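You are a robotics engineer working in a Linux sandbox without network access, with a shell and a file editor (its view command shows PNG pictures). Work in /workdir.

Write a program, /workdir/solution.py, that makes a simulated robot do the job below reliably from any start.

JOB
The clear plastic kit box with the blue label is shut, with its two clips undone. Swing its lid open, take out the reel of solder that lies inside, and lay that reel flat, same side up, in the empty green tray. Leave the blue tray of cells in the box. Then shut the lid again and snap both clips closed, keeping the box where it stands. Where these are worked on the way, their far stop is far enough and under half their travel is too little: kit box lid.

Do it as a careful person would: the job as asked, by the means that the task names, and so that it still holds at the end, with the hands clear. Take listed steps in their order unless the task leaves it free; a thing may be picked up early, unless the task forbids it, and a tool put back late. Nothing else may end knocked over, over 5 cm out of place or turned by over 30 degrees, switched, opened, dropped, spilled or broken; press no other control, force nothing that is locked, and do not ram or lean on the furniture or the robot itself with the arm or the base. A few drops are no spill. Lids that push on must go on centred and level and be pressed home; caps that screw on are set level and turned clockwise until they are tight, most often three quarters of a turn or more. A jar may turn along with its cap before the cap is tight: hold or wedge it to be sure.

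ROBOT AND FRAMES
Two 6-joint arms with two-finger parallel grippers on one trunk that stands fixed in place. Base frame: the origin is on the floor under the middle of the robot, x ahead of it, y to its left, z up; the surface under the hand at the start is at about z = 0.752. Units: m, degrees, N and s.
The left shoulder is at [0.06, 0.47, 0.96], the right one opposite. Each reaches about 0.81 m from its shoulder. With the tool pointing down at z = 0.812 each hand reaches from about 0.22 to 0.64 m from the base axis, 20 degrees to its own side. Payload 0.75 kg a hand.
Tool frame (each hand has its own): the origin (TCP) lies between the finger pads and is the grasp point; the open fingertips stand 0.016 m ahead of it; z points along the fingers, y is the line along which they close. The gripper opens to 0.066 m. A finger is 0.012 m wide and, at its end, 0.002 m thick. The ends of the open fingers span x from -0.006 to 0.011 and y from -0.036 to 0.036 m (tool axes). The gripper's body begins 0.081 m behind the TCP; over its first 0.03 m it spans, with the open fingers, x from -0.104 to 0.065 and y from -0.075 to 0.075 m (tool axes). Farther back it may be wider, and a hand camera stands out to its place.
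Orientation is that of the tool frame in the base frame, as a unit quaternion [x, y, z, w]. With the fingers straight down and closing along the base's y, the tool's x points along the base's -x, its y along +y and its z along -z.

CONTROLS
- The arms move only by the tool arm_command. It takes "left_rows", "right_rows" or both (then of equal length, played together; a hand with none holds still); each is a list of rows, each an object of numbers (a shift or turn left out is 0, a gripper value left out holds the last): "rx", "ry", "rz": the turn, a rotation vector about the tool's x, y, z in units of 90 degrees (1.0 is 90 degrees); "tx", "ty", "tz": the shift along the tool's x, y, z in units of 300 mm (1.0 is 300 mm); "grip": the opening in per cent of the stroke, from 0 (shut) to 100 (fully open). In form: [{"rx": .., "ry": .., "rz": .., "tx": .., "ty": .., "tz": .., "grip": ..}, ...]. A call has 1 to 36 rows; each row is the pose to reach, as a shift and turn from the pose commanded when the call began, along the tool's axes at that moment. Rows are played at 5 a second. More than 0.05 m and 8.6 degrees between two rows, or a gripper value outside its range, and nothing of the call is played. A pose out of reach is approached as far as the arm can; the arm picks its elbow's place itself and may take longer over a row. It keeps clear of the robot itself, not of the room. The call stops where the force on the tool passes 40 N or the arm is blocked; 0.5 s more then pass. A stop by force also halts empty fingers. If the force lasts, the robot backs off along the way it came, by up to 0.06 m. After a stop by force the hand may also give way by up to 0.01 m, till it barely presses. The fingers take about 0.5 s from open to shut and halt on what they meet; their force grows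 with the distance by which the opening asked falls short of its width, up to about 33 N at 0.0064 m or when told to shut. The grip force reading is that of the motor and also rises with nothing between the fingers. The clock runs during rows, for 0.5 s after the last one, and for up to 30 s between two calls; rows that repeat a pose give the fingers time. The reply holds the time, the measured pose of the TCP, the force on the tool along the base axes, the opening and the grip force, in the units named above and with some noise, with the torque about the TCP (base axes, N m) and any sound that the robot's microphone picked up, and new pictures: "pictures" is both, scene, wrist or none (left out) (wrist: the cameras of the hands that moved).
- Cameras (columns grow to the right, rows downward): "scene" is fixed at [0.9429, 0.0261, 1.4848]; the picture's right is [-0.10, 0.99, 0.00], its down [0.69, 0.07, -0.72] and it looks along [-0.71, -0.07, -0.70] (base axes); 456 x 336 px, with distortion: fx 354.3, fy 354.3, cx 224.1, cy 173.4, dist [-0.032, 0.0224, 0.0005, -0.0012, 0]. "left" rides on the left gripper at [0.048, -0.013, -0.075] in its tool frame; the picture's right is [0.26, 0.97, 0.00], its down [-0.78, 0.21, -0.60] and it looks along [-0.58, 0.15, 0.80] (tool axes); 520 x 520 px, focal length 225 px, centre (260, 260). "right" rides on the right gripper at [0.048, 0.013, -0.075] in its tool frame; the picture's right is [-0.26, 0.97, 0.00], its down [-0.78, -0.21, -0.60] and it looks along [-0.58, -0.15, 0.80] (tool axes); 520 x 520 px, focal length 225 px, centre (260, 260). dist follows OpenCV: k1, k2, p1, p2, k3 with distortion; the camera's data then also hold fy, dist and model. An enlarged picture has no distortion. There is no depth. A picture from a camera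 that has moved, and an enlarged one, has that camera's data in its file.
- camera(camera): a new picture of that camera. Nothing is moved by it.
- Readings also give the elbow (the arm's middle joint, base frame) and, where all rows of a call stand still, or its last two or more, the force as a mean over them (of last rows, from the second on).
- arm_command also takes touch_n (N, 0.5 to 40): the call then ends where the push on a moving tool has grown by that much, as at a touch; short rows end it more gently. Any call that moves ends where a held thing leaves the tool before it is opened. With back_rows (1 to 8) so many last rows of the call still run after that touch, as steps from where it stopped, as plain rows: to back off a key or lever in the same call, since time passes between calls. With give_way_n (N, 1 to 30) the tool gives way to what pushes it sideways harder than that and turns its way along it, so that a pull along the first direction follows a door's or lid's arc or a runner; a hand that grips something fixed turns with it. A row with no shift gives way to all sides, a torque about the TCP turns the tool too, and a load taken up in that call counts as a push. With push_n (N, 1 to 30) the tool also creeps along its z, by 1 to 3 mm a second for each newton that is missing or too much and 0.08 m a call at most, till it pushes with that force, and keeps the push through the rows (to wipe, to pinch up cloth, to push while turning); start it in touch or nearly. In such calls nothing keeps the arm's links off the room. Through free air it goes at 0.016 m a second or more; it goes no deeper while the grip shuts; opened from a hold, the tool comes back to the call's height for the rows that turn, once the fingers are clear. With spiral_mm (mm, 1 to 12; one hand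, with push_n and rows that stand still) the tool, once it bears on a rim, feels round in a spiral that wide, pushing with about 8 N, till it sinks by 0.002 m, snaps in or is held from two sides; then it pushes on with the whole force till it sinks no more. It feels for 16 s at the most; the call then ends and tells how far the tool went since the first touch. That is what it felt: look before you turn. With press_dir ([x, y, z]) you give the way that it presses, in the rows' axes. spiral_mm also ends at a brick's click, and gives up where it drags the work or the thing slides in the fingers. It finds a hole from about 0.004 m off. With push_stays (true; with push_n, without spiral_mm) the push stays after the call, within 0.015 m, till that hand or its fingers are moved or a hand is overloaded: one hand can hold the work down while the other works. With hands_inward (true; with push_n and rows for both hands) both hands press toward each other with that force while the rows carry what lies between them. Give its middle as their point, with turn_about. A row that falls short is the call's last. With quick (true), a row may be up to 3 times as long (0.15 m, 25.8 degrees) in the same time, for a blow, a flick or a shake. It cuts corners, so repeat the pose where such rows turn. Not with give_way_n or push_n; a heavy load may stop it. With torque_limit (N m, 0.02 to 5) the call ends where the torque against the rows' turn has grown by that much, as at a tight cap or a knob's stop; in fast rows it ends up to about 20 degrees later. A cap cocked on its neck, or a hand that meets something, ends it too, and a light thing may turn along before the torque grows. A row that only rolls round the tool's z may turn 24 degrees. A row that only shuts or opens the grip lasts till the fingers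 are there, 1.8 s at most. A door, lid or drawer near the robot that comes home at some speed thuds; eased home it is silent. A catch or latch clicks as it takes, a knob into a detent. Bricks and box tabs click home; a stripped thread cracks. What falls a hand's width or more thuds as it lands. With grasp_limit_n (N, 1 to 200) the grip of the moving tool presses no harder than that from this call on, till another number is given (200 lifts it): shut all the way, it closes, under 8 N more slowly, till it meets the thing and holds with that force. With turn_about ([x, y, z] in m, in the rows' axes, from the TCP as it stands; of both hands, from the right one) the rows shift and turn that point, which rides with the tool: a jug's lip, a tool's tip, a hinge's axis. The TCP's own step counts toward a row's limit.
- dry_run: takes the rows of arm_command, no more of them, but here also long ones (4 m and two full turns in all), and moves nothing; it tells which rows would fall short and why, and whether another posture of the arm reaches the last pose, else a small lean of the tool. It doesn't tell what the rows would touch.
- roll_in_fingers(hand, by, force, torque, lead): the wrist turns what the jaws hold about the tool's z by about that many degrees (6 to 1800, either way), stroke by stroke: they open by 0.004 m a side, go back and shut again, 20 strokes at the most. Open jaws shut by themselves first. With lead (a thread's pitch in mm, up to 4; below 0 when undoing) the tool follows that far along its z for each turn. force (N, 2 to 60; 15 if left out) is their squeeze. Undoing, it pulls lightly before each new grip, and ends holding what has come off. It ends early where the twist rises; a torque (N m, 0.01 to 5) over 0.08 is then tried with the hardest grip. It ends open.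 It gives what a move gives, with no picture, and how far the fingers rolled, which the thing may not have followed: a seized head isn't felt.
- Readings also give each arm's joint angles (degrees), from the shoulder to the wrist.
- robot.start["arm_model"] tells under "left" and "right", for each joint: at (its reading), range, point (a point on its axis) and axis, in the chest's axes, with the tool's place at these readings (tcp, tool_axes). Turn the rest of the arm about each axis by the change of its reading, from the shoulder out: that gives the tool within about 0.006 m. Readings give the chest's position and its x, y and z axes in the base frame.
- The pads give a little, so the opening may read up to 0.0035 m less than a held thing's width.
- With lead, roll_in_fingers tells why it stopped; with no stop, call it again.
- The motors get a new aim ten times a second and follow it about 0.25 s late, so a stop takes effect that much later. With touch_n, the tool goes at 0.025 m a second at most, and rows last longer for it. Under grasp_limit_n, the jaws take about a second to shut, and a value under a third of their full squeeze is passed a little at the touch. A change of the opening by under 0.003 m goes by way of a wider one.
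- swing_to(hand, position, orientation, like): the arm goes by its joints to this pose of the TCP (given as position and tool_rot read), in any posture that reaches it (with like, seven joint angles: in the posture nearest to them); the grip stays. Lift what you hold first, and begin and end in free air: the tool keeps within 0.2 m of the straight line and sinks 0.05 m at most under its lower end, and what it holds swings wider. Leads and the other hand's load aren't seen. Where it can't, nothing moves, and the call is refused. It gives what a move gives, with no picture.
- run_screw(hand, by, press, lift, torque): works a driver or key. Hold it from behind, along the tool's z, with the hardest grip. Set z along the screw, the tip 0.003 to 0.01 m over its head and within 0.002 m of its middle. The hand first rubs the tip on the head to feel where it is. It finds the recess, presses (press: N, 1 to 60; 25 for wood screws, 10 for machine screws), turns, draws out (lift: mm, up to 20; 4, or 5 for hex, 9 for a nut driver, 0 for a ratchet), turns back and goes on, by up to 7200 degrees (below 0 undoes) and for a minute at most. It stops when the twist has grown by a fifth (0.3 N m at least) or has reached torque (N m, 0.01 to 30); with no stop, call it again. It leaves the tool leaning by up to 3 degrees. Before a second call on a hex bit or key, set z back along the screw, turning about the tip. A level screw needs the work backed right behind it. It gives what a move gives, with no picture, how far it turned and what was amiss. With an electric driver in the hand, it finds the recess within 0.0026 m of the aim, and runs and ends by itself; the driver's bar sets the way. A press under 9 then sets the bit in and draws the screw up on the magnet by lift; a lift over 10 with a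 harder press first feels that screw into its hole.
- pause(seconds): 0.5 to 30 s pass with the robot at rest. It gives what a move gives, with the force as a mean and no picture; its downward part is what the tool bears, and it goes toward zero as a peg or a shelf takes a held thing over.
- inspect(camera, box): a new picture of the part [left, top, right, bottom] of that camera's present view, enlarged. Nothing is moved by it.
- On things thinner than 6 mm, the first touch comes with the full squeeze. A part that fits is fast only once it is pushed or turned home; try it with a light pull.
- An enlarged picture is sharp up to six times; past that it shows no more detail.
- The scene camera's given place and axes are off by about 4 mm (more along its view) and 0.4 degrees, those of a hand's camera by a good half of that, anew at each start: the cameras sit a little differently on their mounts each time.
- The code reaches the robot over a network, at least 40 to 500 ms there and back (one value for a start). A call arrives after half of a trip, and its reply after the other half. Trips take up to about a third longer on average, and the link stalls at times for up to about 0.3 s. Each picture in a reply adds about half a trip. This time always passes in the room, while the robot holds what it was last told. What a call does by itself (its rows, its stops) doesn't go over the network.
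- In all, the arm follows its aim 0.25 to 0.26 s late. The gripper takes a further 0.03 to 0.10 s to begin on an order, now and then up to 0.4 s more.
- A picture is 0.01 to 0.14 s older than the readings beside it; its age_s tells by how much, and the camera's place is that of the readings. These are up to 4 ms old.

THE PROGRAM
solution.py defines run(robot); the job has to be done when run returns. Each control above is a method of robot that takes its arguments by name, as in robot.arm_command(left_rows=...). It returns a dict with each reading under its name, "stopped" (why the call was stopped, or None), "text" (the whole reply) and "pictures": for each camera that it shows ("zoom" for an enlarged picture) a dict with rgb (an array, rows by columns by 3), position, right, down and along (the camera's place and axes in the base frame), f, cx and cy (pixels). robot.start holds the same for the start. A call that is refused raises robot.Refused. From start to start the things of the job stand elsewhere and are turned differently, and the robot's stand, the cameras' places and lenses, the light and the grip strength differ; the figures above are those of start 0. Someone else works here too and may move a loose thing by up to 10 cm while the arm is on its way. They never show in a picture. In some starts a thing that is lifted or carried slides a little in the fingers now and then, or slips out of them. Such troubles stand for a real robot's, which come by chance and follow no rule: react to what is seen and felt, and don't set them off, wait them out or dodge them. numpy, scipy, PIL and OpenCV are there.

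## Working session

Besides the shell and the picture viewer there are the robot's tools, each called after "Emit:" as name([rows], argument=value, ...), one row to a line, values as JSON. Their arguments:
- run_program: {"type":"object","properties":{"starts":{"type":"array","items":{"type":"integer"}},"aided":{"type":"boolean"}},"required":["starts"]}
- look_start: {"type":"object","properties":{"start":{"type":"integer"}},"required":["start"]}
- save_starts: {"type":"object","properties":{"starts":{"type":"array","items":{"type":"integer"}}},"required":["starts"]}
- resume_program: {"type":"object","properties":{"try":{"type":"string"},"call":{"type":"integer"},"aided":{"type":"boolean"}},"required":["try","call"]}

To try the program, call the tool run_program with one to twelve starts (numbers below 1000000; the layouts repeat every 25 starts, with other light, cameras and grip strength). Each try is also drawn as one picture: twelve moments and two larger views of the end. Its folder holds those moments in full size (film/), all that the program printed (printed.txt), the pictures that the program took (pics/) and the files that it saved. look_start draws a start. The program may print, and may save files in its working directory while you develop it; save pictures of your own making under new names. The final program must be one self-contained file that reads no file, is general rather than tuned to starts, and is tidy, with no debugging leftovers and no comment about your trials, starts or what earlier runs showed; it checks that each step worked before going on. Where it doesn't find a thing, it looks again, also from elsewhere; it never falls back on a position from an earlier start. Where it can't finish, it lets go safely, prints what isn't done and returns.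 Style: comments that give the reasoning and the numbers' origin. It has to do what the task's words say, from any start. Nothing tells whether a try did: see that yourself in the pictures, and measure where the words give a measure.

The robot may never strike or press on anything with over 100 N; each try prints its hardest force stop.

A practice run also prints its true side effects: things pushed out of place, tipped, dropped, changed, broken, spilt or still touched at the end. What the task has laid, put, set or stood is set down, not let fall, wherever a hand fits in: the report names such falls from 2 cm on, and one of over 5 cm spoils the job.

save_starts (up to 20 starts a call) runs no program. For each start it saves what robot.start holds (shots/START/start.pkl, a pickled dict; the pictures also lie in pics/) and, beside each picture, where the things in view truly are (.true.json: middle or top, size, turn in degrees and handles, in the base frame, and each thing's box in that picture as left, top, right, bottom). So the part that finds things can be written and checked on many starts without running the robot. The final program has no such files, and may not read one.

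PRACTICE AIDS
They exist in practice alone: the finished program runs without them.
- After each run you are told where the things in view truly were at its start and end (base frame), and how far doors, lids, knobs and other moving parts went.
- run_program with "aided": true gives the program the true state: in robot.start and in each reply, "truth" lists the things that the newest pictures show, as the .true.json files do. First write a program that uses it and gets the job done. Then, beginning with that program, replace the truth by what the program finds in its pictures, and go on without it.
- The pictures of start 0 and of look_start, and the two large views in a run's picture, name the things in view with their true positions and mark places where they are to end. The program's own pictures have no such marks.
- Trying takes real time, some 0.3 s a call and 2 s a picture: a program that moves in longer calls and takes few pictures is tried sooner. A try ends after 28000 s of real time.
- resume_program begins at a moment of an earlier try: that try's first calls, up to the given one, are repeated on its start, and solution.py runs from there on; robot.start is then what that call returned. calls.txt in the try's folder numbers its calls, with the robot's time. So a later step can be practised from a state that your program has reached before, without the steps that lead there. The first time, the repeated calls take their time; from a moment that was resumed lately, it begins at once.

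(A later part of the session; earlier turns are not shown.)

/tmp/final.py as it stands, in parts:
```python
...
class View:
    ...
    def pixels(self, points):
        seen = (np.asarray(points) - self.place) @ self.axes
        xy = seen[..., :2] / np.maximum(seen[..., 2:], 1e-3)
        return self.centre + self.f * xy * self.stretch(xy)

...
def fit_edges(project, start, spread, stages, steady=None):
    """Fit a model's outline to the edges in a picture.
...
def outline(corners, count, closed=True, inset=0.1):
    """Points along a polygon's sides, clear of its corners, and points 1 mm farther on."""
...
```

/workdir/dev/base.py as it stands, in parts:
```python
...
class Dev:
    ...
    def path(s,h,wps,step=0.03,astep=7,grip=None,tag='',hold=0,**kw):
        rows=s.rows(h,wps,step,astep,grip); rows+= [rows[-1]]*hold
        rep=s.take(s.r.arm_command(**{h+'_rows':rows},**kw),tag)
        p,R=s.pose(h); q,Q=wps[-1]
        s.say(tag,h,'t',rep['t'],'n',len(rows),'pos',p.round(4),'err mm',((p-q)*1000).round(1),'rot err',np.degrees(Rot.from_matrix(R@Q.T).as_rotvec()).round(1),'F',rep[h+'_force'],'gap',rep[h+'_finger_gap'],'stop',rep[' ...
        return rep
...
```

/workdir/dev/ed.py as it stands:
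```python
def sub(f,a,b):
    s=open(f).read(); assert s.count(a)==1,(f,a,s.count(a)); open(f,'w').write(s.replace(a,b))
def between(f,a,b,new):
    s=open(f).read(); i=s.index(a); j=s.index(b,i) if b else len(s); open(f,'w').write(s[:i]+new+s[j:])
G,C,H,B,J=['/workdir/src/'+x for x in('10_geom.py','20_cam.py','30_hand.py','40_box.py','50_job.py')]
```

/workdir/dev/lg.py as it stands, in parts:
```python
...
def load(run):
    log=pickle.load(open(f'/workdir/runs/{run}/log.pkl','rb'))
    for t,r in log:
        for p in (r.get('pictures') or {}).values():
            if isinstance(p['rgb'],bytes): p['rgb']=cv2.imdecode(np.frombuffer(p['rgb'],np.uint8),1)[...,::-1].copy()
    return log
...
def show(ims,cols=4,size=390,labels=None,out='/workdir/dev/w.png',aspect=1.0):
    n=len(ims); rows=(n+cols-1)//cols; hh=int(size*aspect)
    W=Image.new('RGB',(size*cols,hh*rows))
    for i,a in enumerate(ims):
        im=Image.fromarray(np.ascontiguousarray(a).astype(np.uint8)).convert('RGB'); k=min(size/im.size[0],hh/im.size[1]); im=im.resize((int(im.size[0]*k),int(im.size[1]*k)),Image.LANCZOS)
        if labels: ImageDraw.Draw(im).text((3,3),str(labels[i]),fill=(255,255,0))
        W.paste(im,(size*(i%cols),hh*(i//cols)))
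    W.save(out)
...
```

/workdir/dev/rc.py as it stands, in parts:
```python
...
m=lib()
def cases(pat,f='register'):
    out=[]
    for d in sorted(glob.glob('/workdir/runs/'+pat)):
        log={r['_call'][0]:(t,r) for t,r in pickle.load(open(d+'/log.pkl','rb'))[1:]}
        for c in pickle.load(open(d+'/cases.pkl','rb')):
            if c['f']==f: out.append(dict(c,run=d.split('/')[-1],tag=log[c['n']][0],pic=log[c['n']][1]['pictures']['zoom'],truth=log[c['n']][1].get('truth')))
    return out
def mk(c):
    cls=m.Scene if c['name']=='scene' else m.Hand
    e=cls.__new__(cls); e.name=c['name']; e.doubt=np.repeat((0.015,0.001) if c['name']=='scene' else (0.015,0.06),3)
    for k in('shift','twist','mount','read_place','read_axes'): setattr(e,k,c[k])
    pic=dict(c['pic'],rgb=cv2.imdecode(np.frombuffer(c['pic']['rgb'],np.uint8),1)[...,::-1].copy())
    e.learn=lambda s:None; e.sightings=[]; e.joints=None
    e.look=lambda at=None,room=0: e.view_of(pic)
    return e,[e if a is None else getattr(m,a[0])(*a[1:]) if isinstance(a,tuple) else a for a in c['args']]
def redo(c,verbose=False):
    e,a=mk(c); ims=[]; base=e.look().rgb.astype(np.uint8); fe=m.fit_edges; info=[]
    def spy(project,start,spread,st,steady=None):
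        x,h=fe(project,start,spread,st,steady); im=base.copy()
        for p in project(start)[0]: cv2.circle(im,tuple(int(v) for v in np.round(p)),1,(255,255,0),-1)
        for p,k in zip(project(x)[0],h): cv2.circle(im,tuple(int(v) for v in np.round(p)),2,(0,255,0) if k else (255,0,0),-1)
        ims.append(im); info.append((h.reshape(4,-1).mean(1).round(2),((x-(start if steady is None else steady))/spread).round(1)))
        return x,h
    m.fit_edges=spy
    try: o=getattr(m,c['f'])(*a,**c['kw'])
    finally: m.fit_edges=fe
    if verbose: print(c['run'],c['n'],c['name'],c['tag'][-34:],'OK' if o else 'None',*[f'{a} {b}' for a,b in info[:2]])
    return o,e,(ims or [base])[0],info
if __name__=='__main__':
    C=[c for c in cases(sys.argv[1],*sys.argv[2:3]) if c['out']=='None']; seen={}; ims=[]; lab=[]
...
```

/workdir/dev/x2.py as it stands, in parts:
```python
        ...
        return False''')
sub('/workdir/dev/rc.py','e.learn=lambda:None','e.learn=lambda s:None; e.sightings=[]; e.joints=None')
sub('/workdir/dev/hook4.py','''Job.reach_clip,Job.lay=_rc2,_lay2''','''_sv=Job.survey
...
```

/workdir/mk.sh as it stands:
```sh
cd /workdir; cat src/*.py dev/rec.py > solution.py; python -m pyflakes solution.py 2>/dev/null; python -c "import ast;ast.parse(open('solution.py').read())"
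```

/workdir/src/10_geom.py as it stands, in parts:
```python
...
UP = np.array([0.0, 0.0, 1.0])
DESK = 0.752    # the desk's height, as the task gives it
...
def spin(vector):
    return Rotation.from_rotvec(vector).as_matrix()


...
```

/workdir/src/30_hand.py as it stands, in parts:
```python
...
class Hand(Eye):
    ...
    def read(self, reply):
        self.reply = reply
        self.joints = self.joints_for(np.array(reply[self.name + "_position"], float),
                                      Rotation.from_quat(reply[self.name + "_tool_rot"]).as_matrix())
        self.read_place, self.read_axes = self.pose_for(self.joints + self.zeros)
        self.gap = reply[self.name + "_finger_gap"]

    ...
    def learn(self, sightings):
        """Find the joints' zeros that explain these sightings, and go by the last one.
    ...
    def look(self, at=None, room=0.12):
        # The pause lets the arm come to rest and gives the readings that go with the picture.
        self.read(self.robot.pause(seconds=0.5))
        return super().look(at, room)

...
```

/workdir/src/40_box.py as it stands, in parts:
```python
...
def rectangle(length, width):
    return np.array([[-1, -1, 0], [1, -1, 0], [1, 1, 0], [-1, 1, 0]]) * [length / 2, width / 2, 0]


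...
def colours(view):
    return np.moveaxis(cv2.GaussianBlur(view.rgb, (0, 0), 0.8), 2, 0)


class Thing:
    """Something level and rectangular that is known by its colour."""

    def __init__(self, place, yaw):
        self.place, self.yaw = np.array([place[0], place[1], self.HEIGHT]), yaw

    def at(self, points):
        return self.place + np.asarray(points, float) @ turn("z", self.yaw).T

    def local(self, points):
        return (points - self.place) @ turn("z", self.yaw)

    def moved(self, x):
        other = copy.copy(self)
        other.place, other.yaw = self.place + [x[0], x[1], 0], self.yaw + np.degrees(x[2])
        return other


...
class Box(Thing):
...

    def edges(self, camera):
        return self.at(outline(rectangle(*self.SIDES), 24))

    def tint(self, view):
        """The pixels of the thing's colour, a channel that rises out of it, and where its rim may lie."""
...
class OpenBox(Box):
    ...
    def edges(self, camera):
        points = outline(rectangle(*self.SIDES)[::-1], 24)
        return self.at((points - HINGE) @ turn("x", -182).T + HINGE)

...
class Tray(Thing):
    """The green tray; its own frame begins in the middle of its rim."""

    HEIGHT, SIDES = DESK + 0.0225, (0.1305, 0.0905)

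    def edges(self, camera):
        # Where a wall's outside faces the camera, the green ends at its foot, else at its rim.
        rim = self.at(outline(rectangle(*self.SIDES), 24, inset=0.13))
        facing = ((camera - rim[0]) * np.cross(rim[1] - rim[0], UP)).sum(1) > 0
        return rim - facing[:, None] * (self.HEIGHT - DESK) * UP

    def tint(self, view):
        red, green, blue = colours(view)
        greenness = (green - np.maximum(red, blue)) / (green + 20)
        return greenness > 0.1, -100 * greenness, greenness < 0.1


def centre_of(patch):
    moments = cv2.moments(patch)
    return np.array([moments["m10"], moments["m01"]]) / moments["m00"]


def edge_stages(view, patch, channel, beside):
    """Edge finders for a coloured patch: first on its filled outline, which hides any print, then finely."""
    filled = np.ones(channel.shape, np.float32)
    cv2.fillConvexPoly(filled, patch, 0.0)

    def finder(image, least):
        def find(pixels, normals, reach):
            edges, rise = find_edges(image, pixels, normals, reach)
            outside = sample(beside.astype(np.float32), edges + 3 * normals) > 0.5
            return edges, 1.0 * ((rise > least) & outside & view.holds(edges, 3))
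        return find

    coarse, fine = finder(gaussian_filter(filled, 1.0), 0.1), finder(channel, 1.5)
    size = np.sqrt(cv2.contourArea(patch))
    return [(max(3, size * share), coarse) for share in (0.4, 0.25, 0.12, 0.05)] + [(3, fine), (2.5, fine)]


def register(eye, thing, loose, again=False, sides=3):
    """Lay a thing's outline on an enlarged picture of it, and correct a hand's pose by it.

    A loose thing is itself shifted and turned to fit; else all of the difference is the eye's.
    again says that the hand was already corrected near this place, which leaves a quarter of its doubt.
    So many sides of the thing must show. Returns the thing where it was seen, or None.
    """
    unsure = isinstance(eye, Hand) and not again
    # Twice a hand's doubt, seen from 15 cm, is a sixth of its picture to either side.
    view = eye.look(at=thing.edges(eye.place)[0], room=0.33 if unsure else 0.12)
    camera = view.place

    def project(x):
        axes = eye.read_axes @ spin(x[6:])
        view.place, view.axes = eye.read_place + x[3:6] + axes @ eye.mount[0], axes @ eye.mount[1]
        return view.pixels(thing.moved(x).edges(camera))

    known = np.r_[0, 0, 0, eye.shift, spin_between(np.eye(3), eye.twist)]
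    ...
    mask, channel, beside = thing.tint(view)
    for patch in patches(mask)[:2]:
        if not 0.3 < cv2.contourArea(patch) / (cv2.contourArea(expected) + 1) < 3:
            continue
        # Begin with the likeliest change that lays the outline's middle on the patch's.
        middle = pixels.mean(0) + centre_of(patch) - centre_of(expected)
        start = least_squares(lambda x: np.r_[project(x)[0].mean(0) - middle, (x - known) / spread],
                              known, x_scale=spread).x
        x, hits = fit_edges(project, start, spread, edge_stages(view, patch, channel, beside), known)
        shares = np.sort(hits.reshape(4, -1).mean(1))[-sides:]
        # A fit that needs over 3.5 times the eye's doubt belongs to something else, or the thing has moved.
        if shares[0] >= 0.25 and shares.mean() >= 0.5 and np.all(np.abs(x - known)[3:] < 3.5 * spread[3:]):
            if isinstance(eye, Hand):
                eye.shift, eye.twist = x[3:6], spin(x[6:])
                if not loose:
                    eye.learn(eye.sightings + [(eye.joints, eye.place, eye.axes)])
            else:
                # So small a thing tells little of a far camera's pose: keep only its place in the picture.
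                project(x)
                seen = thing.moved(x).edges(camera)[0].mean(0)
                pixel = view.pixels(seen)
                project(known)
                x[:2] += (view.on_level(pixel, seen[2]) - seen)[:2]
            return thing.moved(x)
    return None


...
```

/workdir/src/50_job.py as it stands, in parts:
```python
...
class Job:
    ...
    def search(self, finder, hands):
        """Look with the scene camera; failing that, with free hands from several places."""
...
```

```bash
cd /workdir; cat > dev/z5.py <<'E'
import sys; sys.path.insert(0,'/workdir/dev')
from rc import *
C=[c for c in cases(sys.argv[1]) if c['n'] in map(int,sys.argv[2].split(','))]
ims=[redo(c,True)[2] for c in C]
show(ims,cols=len(ims),size=520,labels=[c['n'] for c in C])
E
python3 dev/z5.py '039_start61' 35,51,61
```

```text
039_start61 35 left ove_reel/survey/register/look/look None [0.75 1.   0.   0.96] [ 0.  -0.   0.  -0.2  0.2  0.4  0.  -0.3  0.2]
039_start61 51 scene move_reel/lay/register/look OK [1.   0.92 1.   0.04] [-0.1 -0.  -0.   0.   0.   0.9  0.   0.  -0. ]
039_start61 61 left el/lies_in_tray/register/look/look OK [1.   0.96 1.   0.88] [ 0.   0.1 -0.1  0.  -0.  -0.1 -0.6  0.   0.2]
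```

View /workdir/dev/w.png

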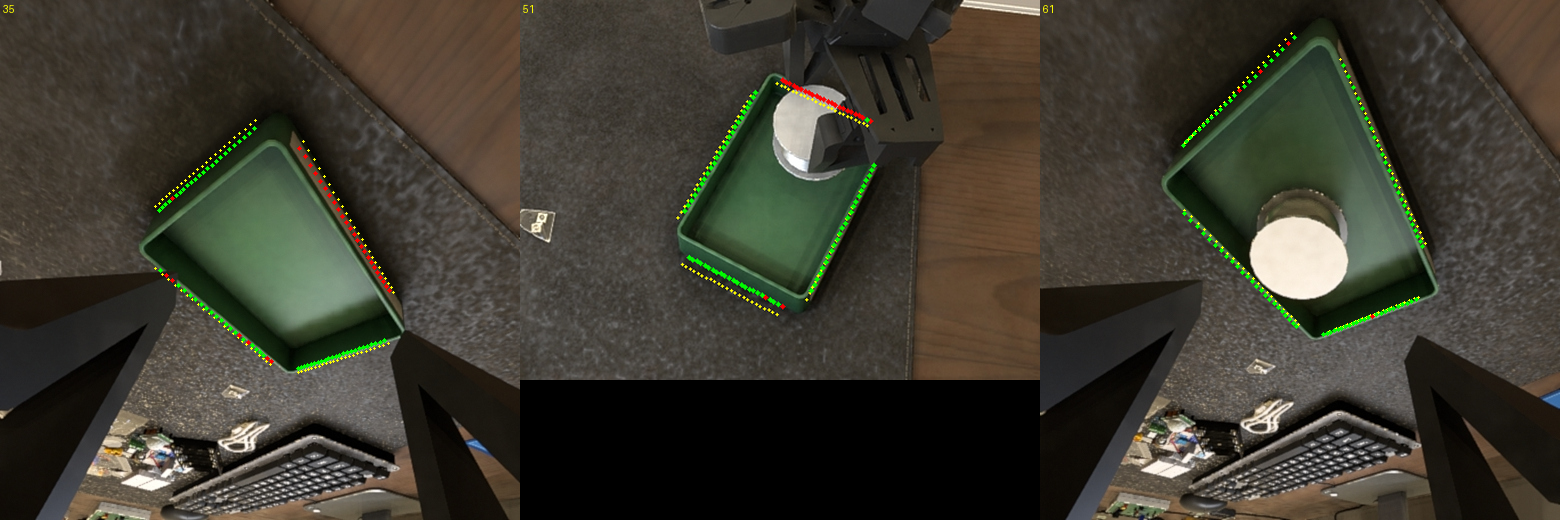

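```bash
cd /workdir; cat > dev/z6.py <<'E'
import sys,os; sys.path.insert(0,'/workdir/dev')
from rc import *
def traycases():
    if os.path.exists('/tmp/traycases.pkl'): return pickle.load(open('/tmp/traycases.pkl','rb'))
    C=[]
    for d in sorted(glob.glob('/workdir/runs/0[234]*')):
        if os.path.exists(d+'/cases.pkl') and os.path.exists(d+'/log.pkl'):
            C+=[c for c in cases(d.split('/')[-1]) if c['args'][1][0]=='Tray']
    pickle.dump(C,open('/tmp/traycases.pkl','wb')); return C
if __name__=='__main__':
    C=[c for c in traycases() if 'survey' in c['tag'] and c['name']!='scene']; seen={}
    for c in C: seen[c['run'].split('_')[1]]=c
    C=list(seen.values()); print(len(C)); ims=[]; lab=[]
    for c in C[-24:]:
        e,a=mk(c); v=e.look(); p=v.pixels(a[1].edges(v.place)[0]); mid=(p.min(0)+p.max(0))/2; R=np.ptp(p,axis=0).max()*0.68
        r,g,b=m.colours(v); ex=g-np.maximum(r,b); ex=np.clip(ex/np.percentile(ex[ex>3],97)*200+40,0,255)
        ims.append(cv2.getRectSubPix(np.repeat(ex[...,None],3,2).astype(np.float32),(int(2*R),int(2*R)),tuple(map(float,mid)))); lab.append(c['run'])
    show(ims,cols=6,size=250,labels=lab)
E
python3 dev/z6.py
```

```text
36
```

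View /workdir/dev/w.png

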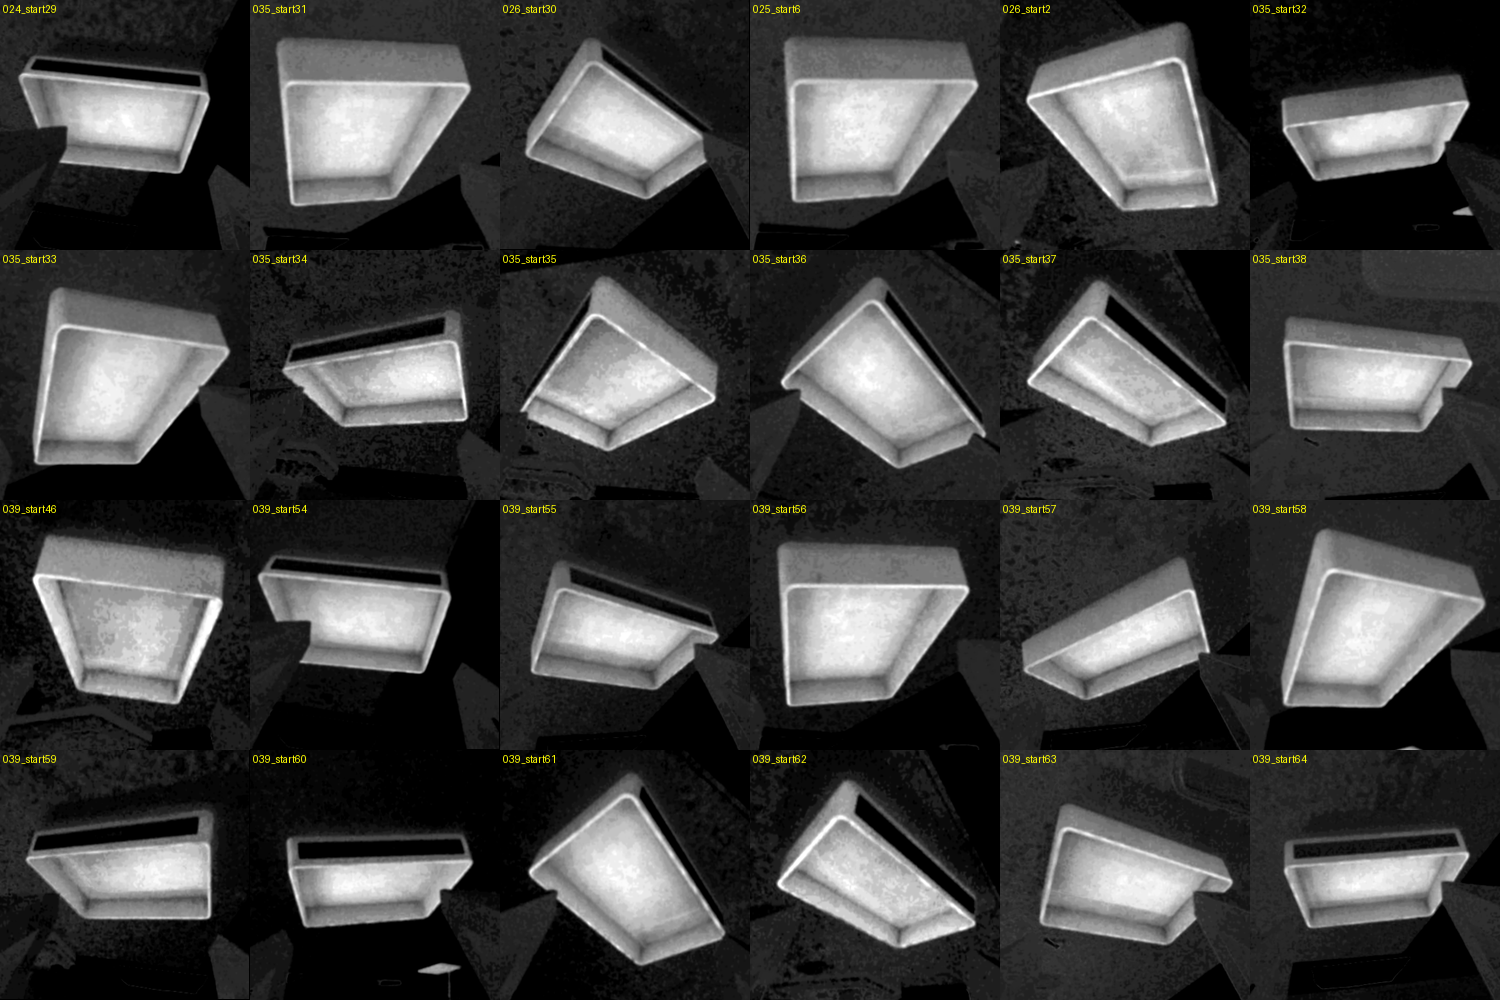

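```bash
cd /workdir; cp -r src /tmp/src_old; cat > dev/z7.py <<'E'
"tray fits: store results for comparison"
import sys,os; sys.path.insert(0,'/workdir/dev')
from z6 import *
from multiprocessing import Pool
def one(c):
    o,e,im,info=redo(c)
    return dict(o=None if o is None else (o.place,o.yaw),place=e.place,axes=e.axes,hits=info[-1][0] if info else None,x=info[-1][1] if info else None)
if __name__=='__main__':
    C=traycases()
    with Pool(2) as p: R=p.map(one,C)
    pickle.dump(R,open('/tmp/tray_'+sys.argv[1]+'.pkl','wb'))
    G={}
    for c,r in zip(C,R): G.setdefault((c['name']=='scene',c['tag'].split('/')[1]),[]).append(r)
    for k,v in G.items(): print(k,len(v),'none',sum(r['o'] is None for r in v),'hits',np.mean([np.sort(r['hits']) for r in v if r['o']] or [[0]],0).round(2))
E
python3 dev/z7.py old
python3 - <<'E'
import sys; sys.path.insert(0,'dev')
from ed import *
sub(B,'''    """Something level and rectangular that is known by its colour."""

''','''    """Something level and rectangular that is known by its colour."""

    # How far, in shares of its size, the edges may lie from where its silhouette puts them.
    SLACK = ()

''')
sub(B,'''    def moved(self, x):
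''','''    def edges(self):
        return self.at(outline(rectangle(*self.SIDES), 24))

    def silhouette(self, camera):
        return self.edges()

    def moved(self, x):
''')
sub(B,'''    def edges(self, camera):
        return self.at(outline(rectangle(*self.SIDES), 24))

''','')
sub(B,'''    def edges(self, camera):
        points = outline(rect''','''    def edges(self):
        points = outline(rect''')
between(B,'''    def edges(self, camera):
        # Where a wall''','def centre_of','''    # A strip on one wall can hide its green, which then ends at the rim after all.
    SLACK = (0.08, 0.04)

    def silhouette(self, camera):
        # Where a wall's outside faces the camera, the green ends at its foot, else at its rim.
        rim = self.edges()
        facing = ((camera - rim[0]) * np.cross(rim[1] - rim[0], UP)).sum(1) > 0
        return rim - facing[:, None] * (self.HEIGHT - DESK) * UP

    def tint(self, view):
        red, green, blue = colours(view)
        excess = green - np.maximum(red, blue)
        mask = excess > 0.1 * (green + 20)
        # The rim faces the light, and has about twice the green of the walls' outside.
        return mask, -30 * excess / (np.percentile(excess[mask], 90) if mask.any() else 1), np.ones_like(mask)


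''')
sub(B,'''(0.1305, 0.0905)

    # A strip''','''(0.1305, 0.0905)
    # A strip''')
sub(B,"def edge_stages(view, patch, channel, beside):","def edge_stages(view, patch, channel, beside, slack):")
sub(B,'''    return [(max(3, size * share), coarse) for share in (0.4, 0.25, 0.12, 0.05)] + [(3, fine), (2.5, fine)]
''','''    return ([(max(3, size * share), coarse) for share in (0.4, 0.25, 0.12, 0.05)],
            [(max(3, size * share), fine) for share in slack] + [(3, fine), (2.5, fine)])
''')
sub(B,"eye.look(at=thing.edges(eye.place)[0], room","eye.look(at=thing.silhouette(eye.place)[0], room")
sub(B,'''    def project(x):
        axes = eye.read_axes @ spin(x[6:])
        view.place, view.axes = eye.read_place + x[3:6] + axes @ eye.mount[0], axes @ eye.mount[1]
        return view.pixels(thing.moved(x).edges(camera))
''','''    def project(x, finely=False):
        axes = eye.read_axes @ spin(x[6:])
        view.place, view.axes = eye.read_place + x[3:6] + axes @ eye.mount[0], axes @ eye.mount[1]
        return view.pixels(thing.moved(x).edges() if finely else thing.moved(x).silhouette(camera))
''')
sub(B,'''        x, hits = fit_edges(project, start, spread, edge_stages(view, patch, channel, beside), known)
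''','''        coarse, fine = edge_stages(view, patch, channel, beside, thing.SLACK)
        x, _ = fit_edges(project, start, spread, coarse, known)
        x, hits = fit_edges(lambda x: project(x, finely=True), x, spread, fine, known)
''')
sub(B,"seen = thing.moved(x).edges(camera)[0].mean(0)","seen = thing.moved(x).edges()[0].mean(0)")
E
python3 dev/z7.py new
```

```text
(True, 'locate') 56 none 0 hits [0.78 0.97 1.   1.  ]
(False, 'survey') 53 none 4 hits [0.61 0.86 0.96 0.99]
(True, 'survey') 53 none 1 hits [0.71 0.93 1.   1.  ]
(False, 'lay') 4 none 2 hits [0.   0.86 0.92 1.  ]
(True, 'lay') 40 none 2 hits [0.31 0.79 0.93 1.  ]
(False, 'lies_in_tray') 44 none 1 hits [0.71 0.9  0.96 0.99]
(True, '_lay3') 15 none 1 hits [0.52 0.85 0.96 1.  ]
(False, '_sv2') 4 none 2 hits [0.54 0.92 0.96 0.98]
(True, '_sv2') 2 none 0 hits [0.46 0.79 1.   1.  ]
(False, '_lay3') 1 none 0 hits [0.12 0.29 0.92 0.96]
(True, 'lies_in_tray') 1 none 0 hits [0.96 1.   1.   1.  ]
(True, 'locate') 56 none 0 hits [0.84 0.99 1.   1.  ]
(False, 'survey') 53 none 0 hits [0.77 0.97 0.99 1.  ]
(True, 'survey') 53 none 1 hits [0.74 0.96 0.99 1.  ]
(False, 'lay') 4 none 0 hits [0.04 0.52 0.78 0.94]
(True, 'lay') 40 none 1 hits [0.26 0.75 0.9  0.99]
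(False, 'lies_in_tray') 44 none 0 hits [0.89 0.98 1.   1.  ]
(True, '_lay3') 15 none 1 hits [0.48 0.86 0.98 1.  ]
(False, '_sv2') 4 none 2 hits [0.65 0.84 1.   1.  ]
(True, '_sv2') 2 none 1 hits [0.88 1.   1.   1.  ]
(False, '_lay3') 1 none 0 hits [0.21 0.29 0.46 0.54]
(True, 'lies_in_tray') 1 none 0 hits [0.92 1.   1.   1.  ]
```

```bash
cd /workdir; cat > dev/z8.py <<'E'
import sys,os; sys.path.insert(0,'/workdir/dev')
from z6 import *
C=traycases(); O=pickle.load(open('/tmp/tray_old.pkl','rb')); N=pickle.load(open('/tmp/tray_new.pkl','rb'))
runs={}
for c,o,n in zip(C,O,N): runs.setdefault(c['run'],[]).append((c,o,n))
rows=[];cons=[];tr=[]
import re
for run,L in runs.items():
    tags=[(c['name']=='scene',c['tag'].split('/')[1]) for c,_,_ in L]
    if tags[:4]!=[(True,'locate'),(False,'survey'),(True,'survey'),(True,'lay')] or len(L)>5: continue
    if any(x['o'] is None for _,o,n in (L[0],L[3]) for x in (o,n)): print(run,'skip'); continue
    T=[l for l in open(f'/workdir/runs/{run}/notes.txt') if l.startswith('   T')]
    reel=np.array(eval(re.search(r'reel (\[.*?\])',T[-1]).group(1)))[:2]
    tray=np.array([t for t in L[0][0]['truth'] if t['name']=='parts tray'][0]['centre'])[:2]
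    miss=reel-tray
    # hand pose after the survey as it truly was in the run: the 'pre' values of the next hand case differ by learn(); use the replayed old fit when there is one
    c,o,n=L[1]
    cons.append([np.linalg.norm((L[3][k]['o'][0]-L[0][k]['o'][0])[:2]) for k in(1,2)])
    tr.append([np.r_[L[0][k]['o'][0][:2]-tray,L[3][k]['o'][0][:2]-tray] for k in (1,2)])
    if o['o'] is None: print(run,'old rejected in replay; miss',miss*1000); continue
    target=np.r_[c['args'][1][1][:2],m.REEL_TOP]; loc=(target-o['place'])@o['axes']; d=n['place']+n['axes']@loc-target
    offo=(L[3][1]['o'][0]-L[0][1]['o'][0])[:2]; offn=(L[3][2]['o'][0]-L[0][2]['o'][0])[:2]
    rows.append(np.r_[miss,miss-d[:2]-offo+offn,d[2],miss-d[:2]-offo])
rows=np.array(rows)*1000; print(len(rows))
for k,nm in((0,'old'),(2,'new'),(5,'new,no off')): print(nm,'rms',np.sqrt((rows[:,k:k+2]**2).sum(1).mean()).round(1),'max',np.sort(np.hypot(*rows[:,k:k+2].T))[-4:].round(1),'mean',rows[:,k:k+2].mean(0).round(1))
print('dz',rows[:,4].mean().round(1),rows[:,4].std().round(1)); cons=np.array(cons)*1000; print('scene consistency',cons.mean(0).round(1),cons.max(0).round(1))
tr=np.array(tr)*1000; print(tr.mean(0).round(1),tr.std(0).round(1))
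E
python3 dev/z8.py
```

```text
Traceback (most recent call last):
  File "/workdir/dev/z8.py", line 14, in <module>
    tray=np.array([t for t in L[0][0]['truth'] if t['name']=='parts tray'][0]['centre'])[:2]
                  ~~~~~~~~~~~~~~~~~~~~~~~~~~~~~~~~~~~~~~~~~~~~~~~~~~~~~~~~~~~^^^^^^^^^^
KeyError: 'centre'
```

```bash
cd /workdir; sed -i "s/tray=np.array(\[t for t in L\[0\]\[0\]\['truth'\] if t\['name'\]=='parts tray'\]\[0\]\['centre'\])\[:2\]/tt=[t for t in L[0][0]['truth'] if t['name']=='parts tray'][0]; tray=np.array(tt.get('centre') or tt.get('top'))[:2]/" dev/z8.py; python3 dev/z8.py
```

```text
025_start26 old rejected in replay; miss [3. 1.]
035_start36 skip
039_start61 old rejected in replay; miss [ -5. -15.]
31
old rms 5.2 max [ 6.1  7.1  8.2 20.5] mean [ 1.8 -1. ]
new rms 7.9 max [ 9.7 10.6 10.6 30. ] mean [ 1.8 -2.9]
new,no off rms 5.9 max [ 7.3 10.4 10.5 21.2] mean [ 0.2 -1.5]
dz -1.4 1.9
scene consistency [0.7 2.5] [5.  8.8]
[[-0.4 -0.9 -0.1 -1.1]
 [-0.3 -0.9  1.4 -2.3]] [[5.7 4.9 5.8 4.8]
 [5.6 4.8 6.3 5. ]]
```

```bash
cd /workdir; cat >> dev/z8.py <<'E'
ok=np.hypot(*rows[:,:2].T)<15
for k,nm in((0,'old'),(2,'new'),(5,'new,no off')): print(nm,'rms w/o outlier',np.sqrt((rows[ok,k:k+2]**2).sum(1).mean()).round(1))
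if len(sys.argv)>1:
    bad=sorted([(np.linalg.norm((L[3][2]['o'][0]-L[0][2]['o'][0])[:2]),run) for run,L in runs.items() if len(L)>3 and L[3][0]['name']=='scene' and L[3][2]['o'] and L[0][2]['o']])[-10:]
    show([redo(runs[r][3][0])[2] for _,r in bad],cols=5,size=310,labels=[f'{r} {d*1000:.1f}' for d,r in bad],aspect=0.74)
E
python3 - <<'E'
s=open('/workdir/dev/rc.py').read()
s=s.replace("return o,e,(ims or [base])[0],info","return o,e,(ims or [base])[min(1,len(ims)-1)],info"); open('/workdir/dev/rc.py','w').write(s)
E
python3 dev/z8.py s | tail -3
```

```text
old rms w/o outlier 3.7
new rms w/o outlier 5.9
new,no off rms w/o outlier 4.6
```

View /workdir/dev/w.png

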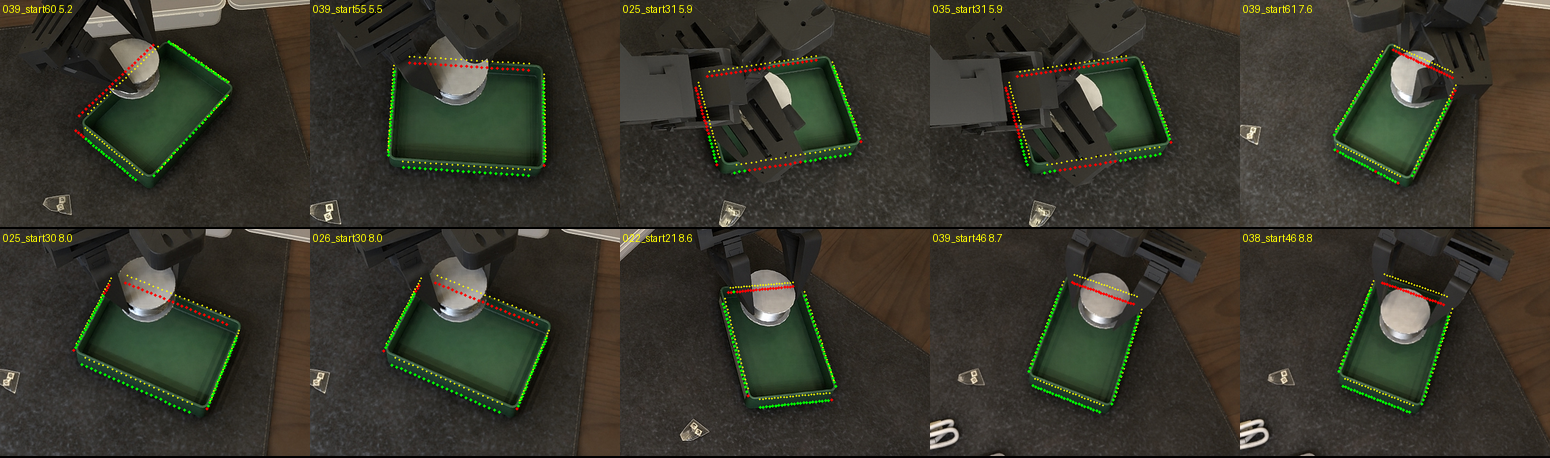

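```bash
cd /workdir; python3 - <<'E'
import sys; sys.path.insert(0,'dev')
from ed import *
between(B,"        # The rim faces the light, and has","def centre_of",'''        # The rim, under 8 pixels wide when enlarged, is a light line; the walls' feet are mere steps, and drop out.
        lines = cv2.morphologyEx(np.log(green + 12), cv2.MORPH_TOPHAT, np.ones((9, 9)))
        return mask, -80 * lines * cv2.dilate(mask.astype(np.uint8), np.ones((7, 7))), np.ones_like(mask)


''')
E
python3 dev/z7.py new | head -6; python3 dev/z8.py s
```

```text
(True, 'locate') 56 none 0 hits [0.87 0.99 1.   1.  ]
(False, 'survey') 53 none 0 hits [0.68 0.84 0.93 0.99]
(True, 'survey') 53 none 1 hits [0.81 0.96 0.98 1.  ]
(False, 'lay') 4 none 0 hits [0.   0.38 0.69 0.88]
(True, 'lay') 40 none 1 hits [0.3  0.75 0.92 1.  ]
(False, 'lies_in_tray') 44 none 0 hits [0.79 0.93 0.98 1.  ]
025_start26 old rejected in replay; miss [3. 1.]
035_start36 skip
039_start61 old rejected in replay; miss [ -5. -15.]
31
old rms 5.2 max [ 6.1  7.1  8.2 20.5] mean [ 1.8 -1. ]
new rms 5.9 max [ 7.3  7.7  8.6 23.3] mean [0.8 0.1]
new,no off rms 5.9 max [ 7.4  7.8  8.7 23.4] mean [ 0.9 -0.1]
dz -1.1 2.6
scene consistency [0.7 0.4] [5.  3.4]
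[[-0.4 -0.9 -0.1 -1.1]
 [ 0.1 -1.1  0.  -1. ]] [[5.7 4.9 5.8 4.8]
 [5.5 4.9 5.6 4.9]]
old rms w/o outlier 3.7
new rms w/o outlier 4.2
new,no off rms w/o outlier 4.1
```

```bash
cd /workdir; cp src/40_box.py /tmp/b.py
for v in "np.log(green + 12)|13|80" "np.log(np.maximum(excess, 0) + 8)|9|50" "np.log(np.maximum(excess, 0) + 8)|13|50"; do IFS='|' read e k g <<< "$v"; python3 - "$e" $k $g <<'E'
import sys
s=open('/tmp/b.py').read()
s=s.replace("np.log(green + 12), cv2.MORPH_TOPHAT, np.ones((9, 9))",f"{sys.argv[1]}, cv2.MORPH_TOPHAT, np.ones(({sys.argv[2]}, {sys.argv[2]}))").replace("-80 * lines",f"-{sys.argv[3]} * lines")
open('/workdir/src/40_box.py','w').write(s)
E
echo "== $v"; python3 dev/z7.py new | head -6 | sed -n '2p;5p;6p'; python3 dev/z8.py | grep -E "dz|consist|w/o|^new rms"; done; cp /tmp/b.py src/40_box.py
```

```text
== np.log(green + 12)|13|80
(False, 'survey') 53 none 0 hits [0.68 0.81 0.91 0.98]
(True, 'lay') 40 none 2 hits [0.3  0.76 0.93 1.  ]
(False, 'lies_in_tray') 44 none 0 hits [0.77 0.92 0.98 0.99]
new rms 6.0 max [ 8.2  8.5  8.6 23.3] mean [ 0.5 -0.1]
dz -1.4 2.9
scene consistency [0.7 0.4] [5.  3.4]
old rms w/o outlier 3.7
new rms w/o outlier 4.2
new,no off rms w/o outlier 4.2
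== np.log(np.maximum(excess, 0) + 8)|9|50
(False, 'survey') 53 none 0 hits [0.65 0.83 0.94 0.99]
(True, 'lay') 40 none 4 hits [0.27 0.73 0.91 0.99]
(False, 'lies_in_tray') 44 none 0 hits [0.88 0.95 0.99 1.  ]
new rms 5.9 max [ 7.   8.1 13.6 23.2] mean [ 2.6 -1. ]
dz 0.8 1.6
scene consistency [0.7 0.6] [5.  7.4]
old rms w/o outlier 3.6
new rms w/o outlier 4.1
new,no off rms w/o outlier 3.0
== np.log(np.maximum(excess, 0) + 8)|13|50
(False, 'survey') 53 none 0 hits [0.67 0.83 0.93 0.99]
(True, 'lay') 40 none 3 hits [0.28 0.7  0.89 0.99]
(False, 'lies_in_tray') 44 none 0 hits [0.82 0.94 0.98 1.  ]
new rms 5.7 max [ 6.9  7.4 13.  22.1] mean [ 2.5 -0.9]
dz 0.6 1.6
scene consistency [0.7 0.9] [5.  7.3]
old rms w/o outlier 3.7
new rms w/o outlier 4.1
new,no off rms w/o outlier 3.2
```

```bash
cd /workdir
for v in "np.log(green + 2 * np.maximum(excess, 0) + 12)|9|70" "np.log(green + 5 * np.maximum(excess, 0) + 12)|9|60" "np.log(green + 3 * np.maximum(excess, 0) + 12)|7|70"; do IFS='|' read e k g <<< "$v"; python3 - "$e" $k $g <<'E'
import sys
s=open('/tmp/b.py').read()
s=s.replace("np.log(green + 12), cv2.MORPH_TOPHAT, np.ones((9, 9))",f"{sys.argv[1]}, cv2.MORPH_TOPHAT, np.ones(({sys.argv[2]}, {sys.argv[2]}))").replace("-80 * lines",f"-{sys.argv[3]} * lines")
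open('/workdir/src/40_box.py','w').write(s)
E
echo "== $v"; python3 dev/z7.py new | head -6 | sed -n '2p;5p;6p'; python3 dev/z8.py | grep -E "dz|consist|w/o|^new rms"; done; cp /tmp/b.py src/40_box.py
```

```text
== np.log(green + 2 * np.maximum(excess, 0) + 12)|9|70
(False, 'survey') 53 none 0 hits [0.73 0.89 0.98 1.  ]
(True, 'lay') 40 none 2 hits [0.29 0.78 0.93 0.99]
(False, 'lies_in_tray') 44 none 0 hits [0.87 0.98 0.99 1.  ]
new rms 5.8 max [ 6.7  7.4  8.5 22.8] mean [ 1.1 -0.1]
dz -0.9 2.4
scene consistency [0.7 0.3] [5.  3.5]
old rms w/o outlier 3.7
new rms w/o outlier 4.1
new,no off rms w/o outlier 4.0
== np.log(green + 5 * np.maximum(excess, 0) + 12)|9|60
(False, 'survey') 53 none 0 hits [0.72 0.9  0.98 1.  ]
(True, 'lay') 40 none 2 hits [0.32 0.77 0.93 1.  ]
(False, 'lies_in_tray') 44 none 0 hits [0.92 0.98 1.   1.  ]
new rms 5.7 max [ 7.5  7.8  8.  23.1] mean [ 1.7 -0.4]
dz -0.3 2.1
scene consistency [0.7 0.4] [5.  3.3]
old rms w/o outlier 3.7
new rms w/o outlier 4.0
new,no off rms w/o outlier 3.7
== np.log(green + 3 * np.maximum(excess, 0) + 12)|7|70
(False, 'survey') 53 none 0 hits [0.73 0.92 0.99 1.  ]
(True, 'lay') 40 none 3 hits [0.31 0.79 0.95 1.  ]
(False, 'lies_in_tray') 44 none 0 hits [0.95 0.99 1.   1.  ]
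new rms 5.5 max [ 6.7  6.9  7.8 23.1] mean [ 1.8 -0.7]
dz -0.3 1.8
scene consistency [0.7 0.3] [5.  3.5]
old rms w/o outlier 3.7
new rms w/o outlier 3.6
new,no off rms w/o outlier 3.4
```

```bash
cd /workdir; python3 - <<'E'
import sys; sys.path.insert(0,'dev')
from ed import *
between(B,"        # The rim, under 8 pixels","def centre_of",'''        # The rim is a light green line, some 5 pixels wide when enlarged. A wall's foot is a mere step, and drops out.
        lines = cv2.morphologyEx(np.log(green + 3 * np.maximum(excess, 0) + 12), cv2.MORPH_TOPHAT, np.ones((7, 7)))
        return mask, -70 * lines * cv2.dilate(mask.astype(np.uint8), np.ones((7, 7))), np.ones_like(mask)


''')
E
python3 dev/z7.py new >/dev/null; cat > dev/z9.py <<'E'
import sys,os; sys.path.insert(0,'/workdir/dev')
from z6 import *
C=traycases(); O=pickle.load(open('/tmp/tray_old.pkl','rb')); N=pickle.load(open('/tmp/tray_new.pkl','rb')); ims=[];lab=[]
for c,o,n in zip(C,O,N):
    t=c['tag'].split('/')[1]; f=lambda r: None if r['o'] is None else np.round(1000*(r['o'][0]-c['args'][1][1])[:2])
    d=np.inf if (o['o'] is None)!=(n['o'] is None) else 0 if o['o'] is None else np.linalg.norm(o['o'][0]-n['o'][0])
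    if (c['name']!='scene' and 'lay' in t) or (c['name']=='scene' and d>0.004):
        print(c['run'],c['n'],c['name'],t,'old',f(o),'new',f(n),n['hits']); ims.append(redo(c)[2]); lab.append(f"{c['run']} {c['n']}")
show(ims[:10],cols=5,size=310,labels=lab)
E
python3 dev/z9.py
```

```text
021_start20 85 left lay old None new [1. 0.] [0.67 0.   0.79 0.54]
021_start20 91 left lay old None new [ 0. -0.] [0.71 0.04 0.42 0.17]
021_start4 87 left lay old [ 1. -0.] new [3. 0.] [0.62 0.75 0.   0.96]
022_start21 52 scene lay old [ 5. -0.] new [ 0. -1.] [1. 1. 1. 0.]
022_start22 52 scene lay old [-0.  2.] new [ 1. -2.] [1.   1.   0.04 0.67]
024_start31 79 right _lay3 old [27. 37.] new [27. 38.] [0.54 0.12 0.33 0.71]
035_start31 52 scene lay old [ 0. -0.] new None [0.46 1.   0.17 0.21]
039_start64 53 right lay old [-1. -1.] new [-0. -1.] [0.38 1.   0.   0.88]
```

View /workdir/dev/w.png

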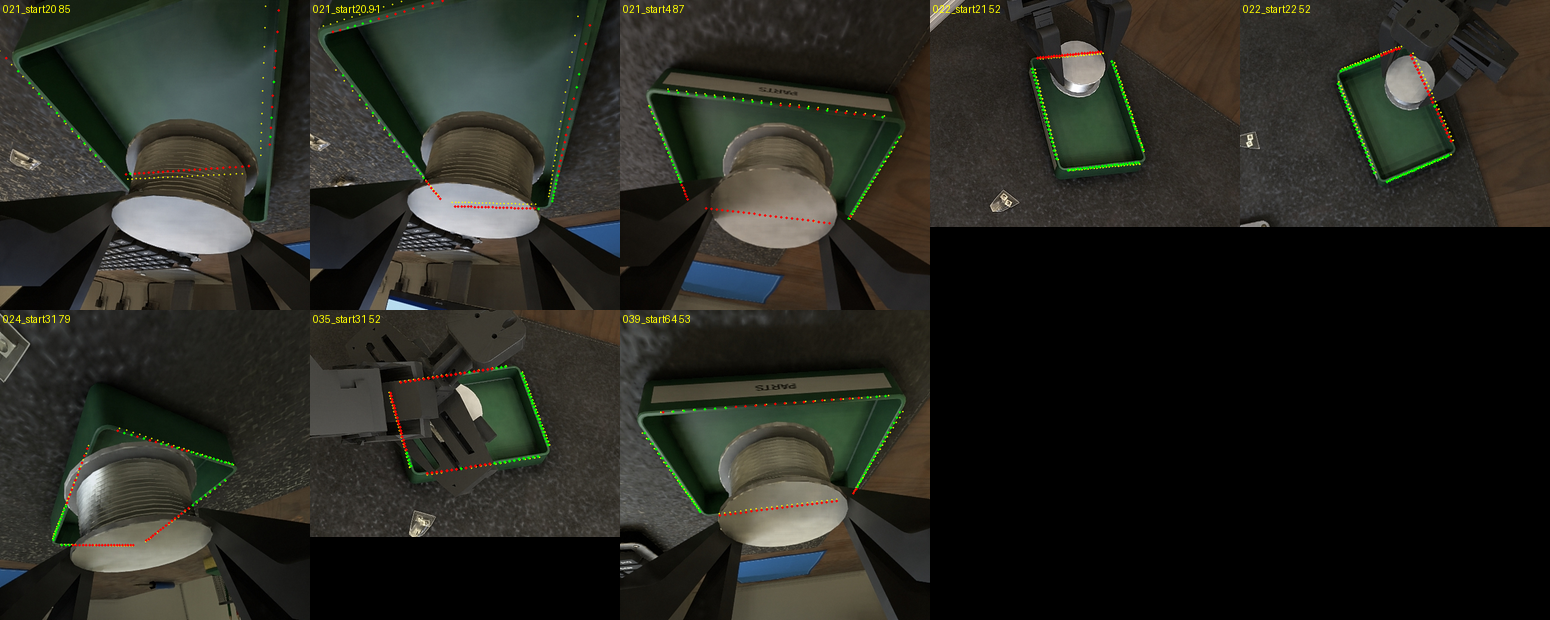

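```bash
cd /workdir; python3 - <<'E'
import sys; sys.path.insert(0,'dev')
from ed import *
sub(B,"    # A strip on one wall can hide its green, which then ends at the rim after all.\n","    # The label on one wall can hide its green, which then ends at the rim after all.\n")
sub(B,'''    """Edge finders for a coloured patch: first on its filled outline, which hides any print, then finely."""''','''    """Edge finders for a coloured patch: coarse ones on its filled outline, which hides any print, and fine ones."""''')
E
cat src/*.py | awk 'length>120'; sh mk.sh
```

```text
(no output)
```

Emit:
run_program(starts=[61,65,66,67,68,69], aided=true)

```text
start 61: the simulator could not run this start; take another

start 65: the simulator could not run this start; take another

start 66: the simulator could not run this start; take another

start 67: the simulator could not run this start; take another

start 68: the simulator could not run this start; take another

start 69: the simulator could not run this start; take another
```

```bash
cd /workdir; python3 -c "
import importlib.util
s=importlib.util.spec_from_file_location('s','solution.py'); m=importlib.util.module_from_spec(s); s.loader.exec_module(m); print('imports fine', m.run)"; ls runs | tail -4; df -h /workdir /tmp | cat; du -sh runs /tmp/*.pkl; free -m; ps aux --sort=-%cpu | head -4 | cut -c1-150
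```

```text
imports fine <function run at 0x7fa4bfa1ccc0>
040_start66
040_start67
040_start68
040_start69
Filesystem      Size  Used Avail Use% Mounted on
/dev/vda        252G  3.6G   78G   5% /
/dev/vda        252G  3.6G   78G   5% /
2.0G	runs
20K	/tmp/reel_old.pkl
20M	/tmp/reelcases.pkl
120K	/tmp/tray_new.pkl
120K	/tmp/tray_old.pkl
26M	/tmp/traycases.pkl
               total        used        free      shared  buff/cache   available
Mem:            3987         385        3458          13         372        3601
Swap:              0           0           0
USER       PID %CPU %MEM    VSZ   RSS TTY      STAT START   TIME COMMAND
root         1  0.3  0.3  69188 14316 ?        S<Ll 16:44   1:12 /process_api --firecracker-init --addr 0.0.0.0:2024 --max-ws-buffer-size 32768 --bloc
root      3192  0.3  0.0      0     0 ?        I    18:21   0:46 [kdamond.0]
```

```bash
cd /workdir; ls -la runs/040_start61 runs/040_start69; head -c 600 runs/040_start61/printed.txt runs/040_start61/notes.txt 2>&1
```

```text
runs/040_start61:
total 80
drwxr-xr-x   4 agent agent  4096 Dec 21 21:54 .
drwxr-xr-x 127 agent agent  4096 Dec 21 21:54 ..
drwxr-xr-x   2 agent agent  4096 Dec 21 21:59 .link
-rw-r--r--   1 agent agent  3622 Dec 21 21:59 notes.txt
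drwxr-xr-x   2 agent agent  4096 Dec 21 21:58 pics
-rw-r--r--   1 agent agent     0 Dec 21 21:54 printed.txt
-rw-r--r--   1 agent agent 60554 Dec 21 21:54 solution.py

runs/040_start69:
total 84
drwxr-xr-x   4 agent agent  4096 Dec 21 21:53 .
drwxr-xr-x 127 agent agent  4096 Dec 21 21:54 ..
drwxr-xr-x   2 agent agent  4096 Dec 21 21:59 .link
-rw-r--r--   1 agent agent  5861 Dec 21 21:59 notes.txt
drwxr-xr-x   2 agent agent  4096 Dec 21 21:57 pics
-rw-r--r--   1 agent agent     0 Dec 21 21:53 printed.txt
-rw-r--r--   1 agent agent 60554 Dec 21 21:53 solution.py
==> runs/040_start61/printed.txt <==

==> runs/040_start61/notes.txt <==
> 2 register scene -> Box [0.3255 0.1101] -0.1
  #3 open_lid/reach_clip/move l t 4.9 n 13 [0.3286, 0.2593, 0.9107] F [1.3, -1.3, 5.4] gap 0.0663 q [137  80  66 -53] [-0.0, 80.0, 80.0]
  #5 open_lid/reach_clip/move r t 9.1 n 13 [0.2817, -0.0143, 0.8815] F [1.2, 3.3, 4.9] gap 0.066 q [120 119  41 -56] [-0.0, 80.0, 80.0]
  #7 open_lid/reach_clip/<genexpr>/sight/move l t 11.1 n 2 [0.3294, 0.2593, 0.9073] F [-2.3, 0.6, 5.3] gap 0.0663 q [138  81  66 -54] [-0.0, 80.0, 80.0]
  surprise l [ -2.  -1. -10.] [-1.7  0.7  2.5] {}
> 9 register l[[ 0.5 -3.3 -3.5] [-0.2  0.1  0.   1.9 -1.1  1.3]] -> Box [0.32
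```

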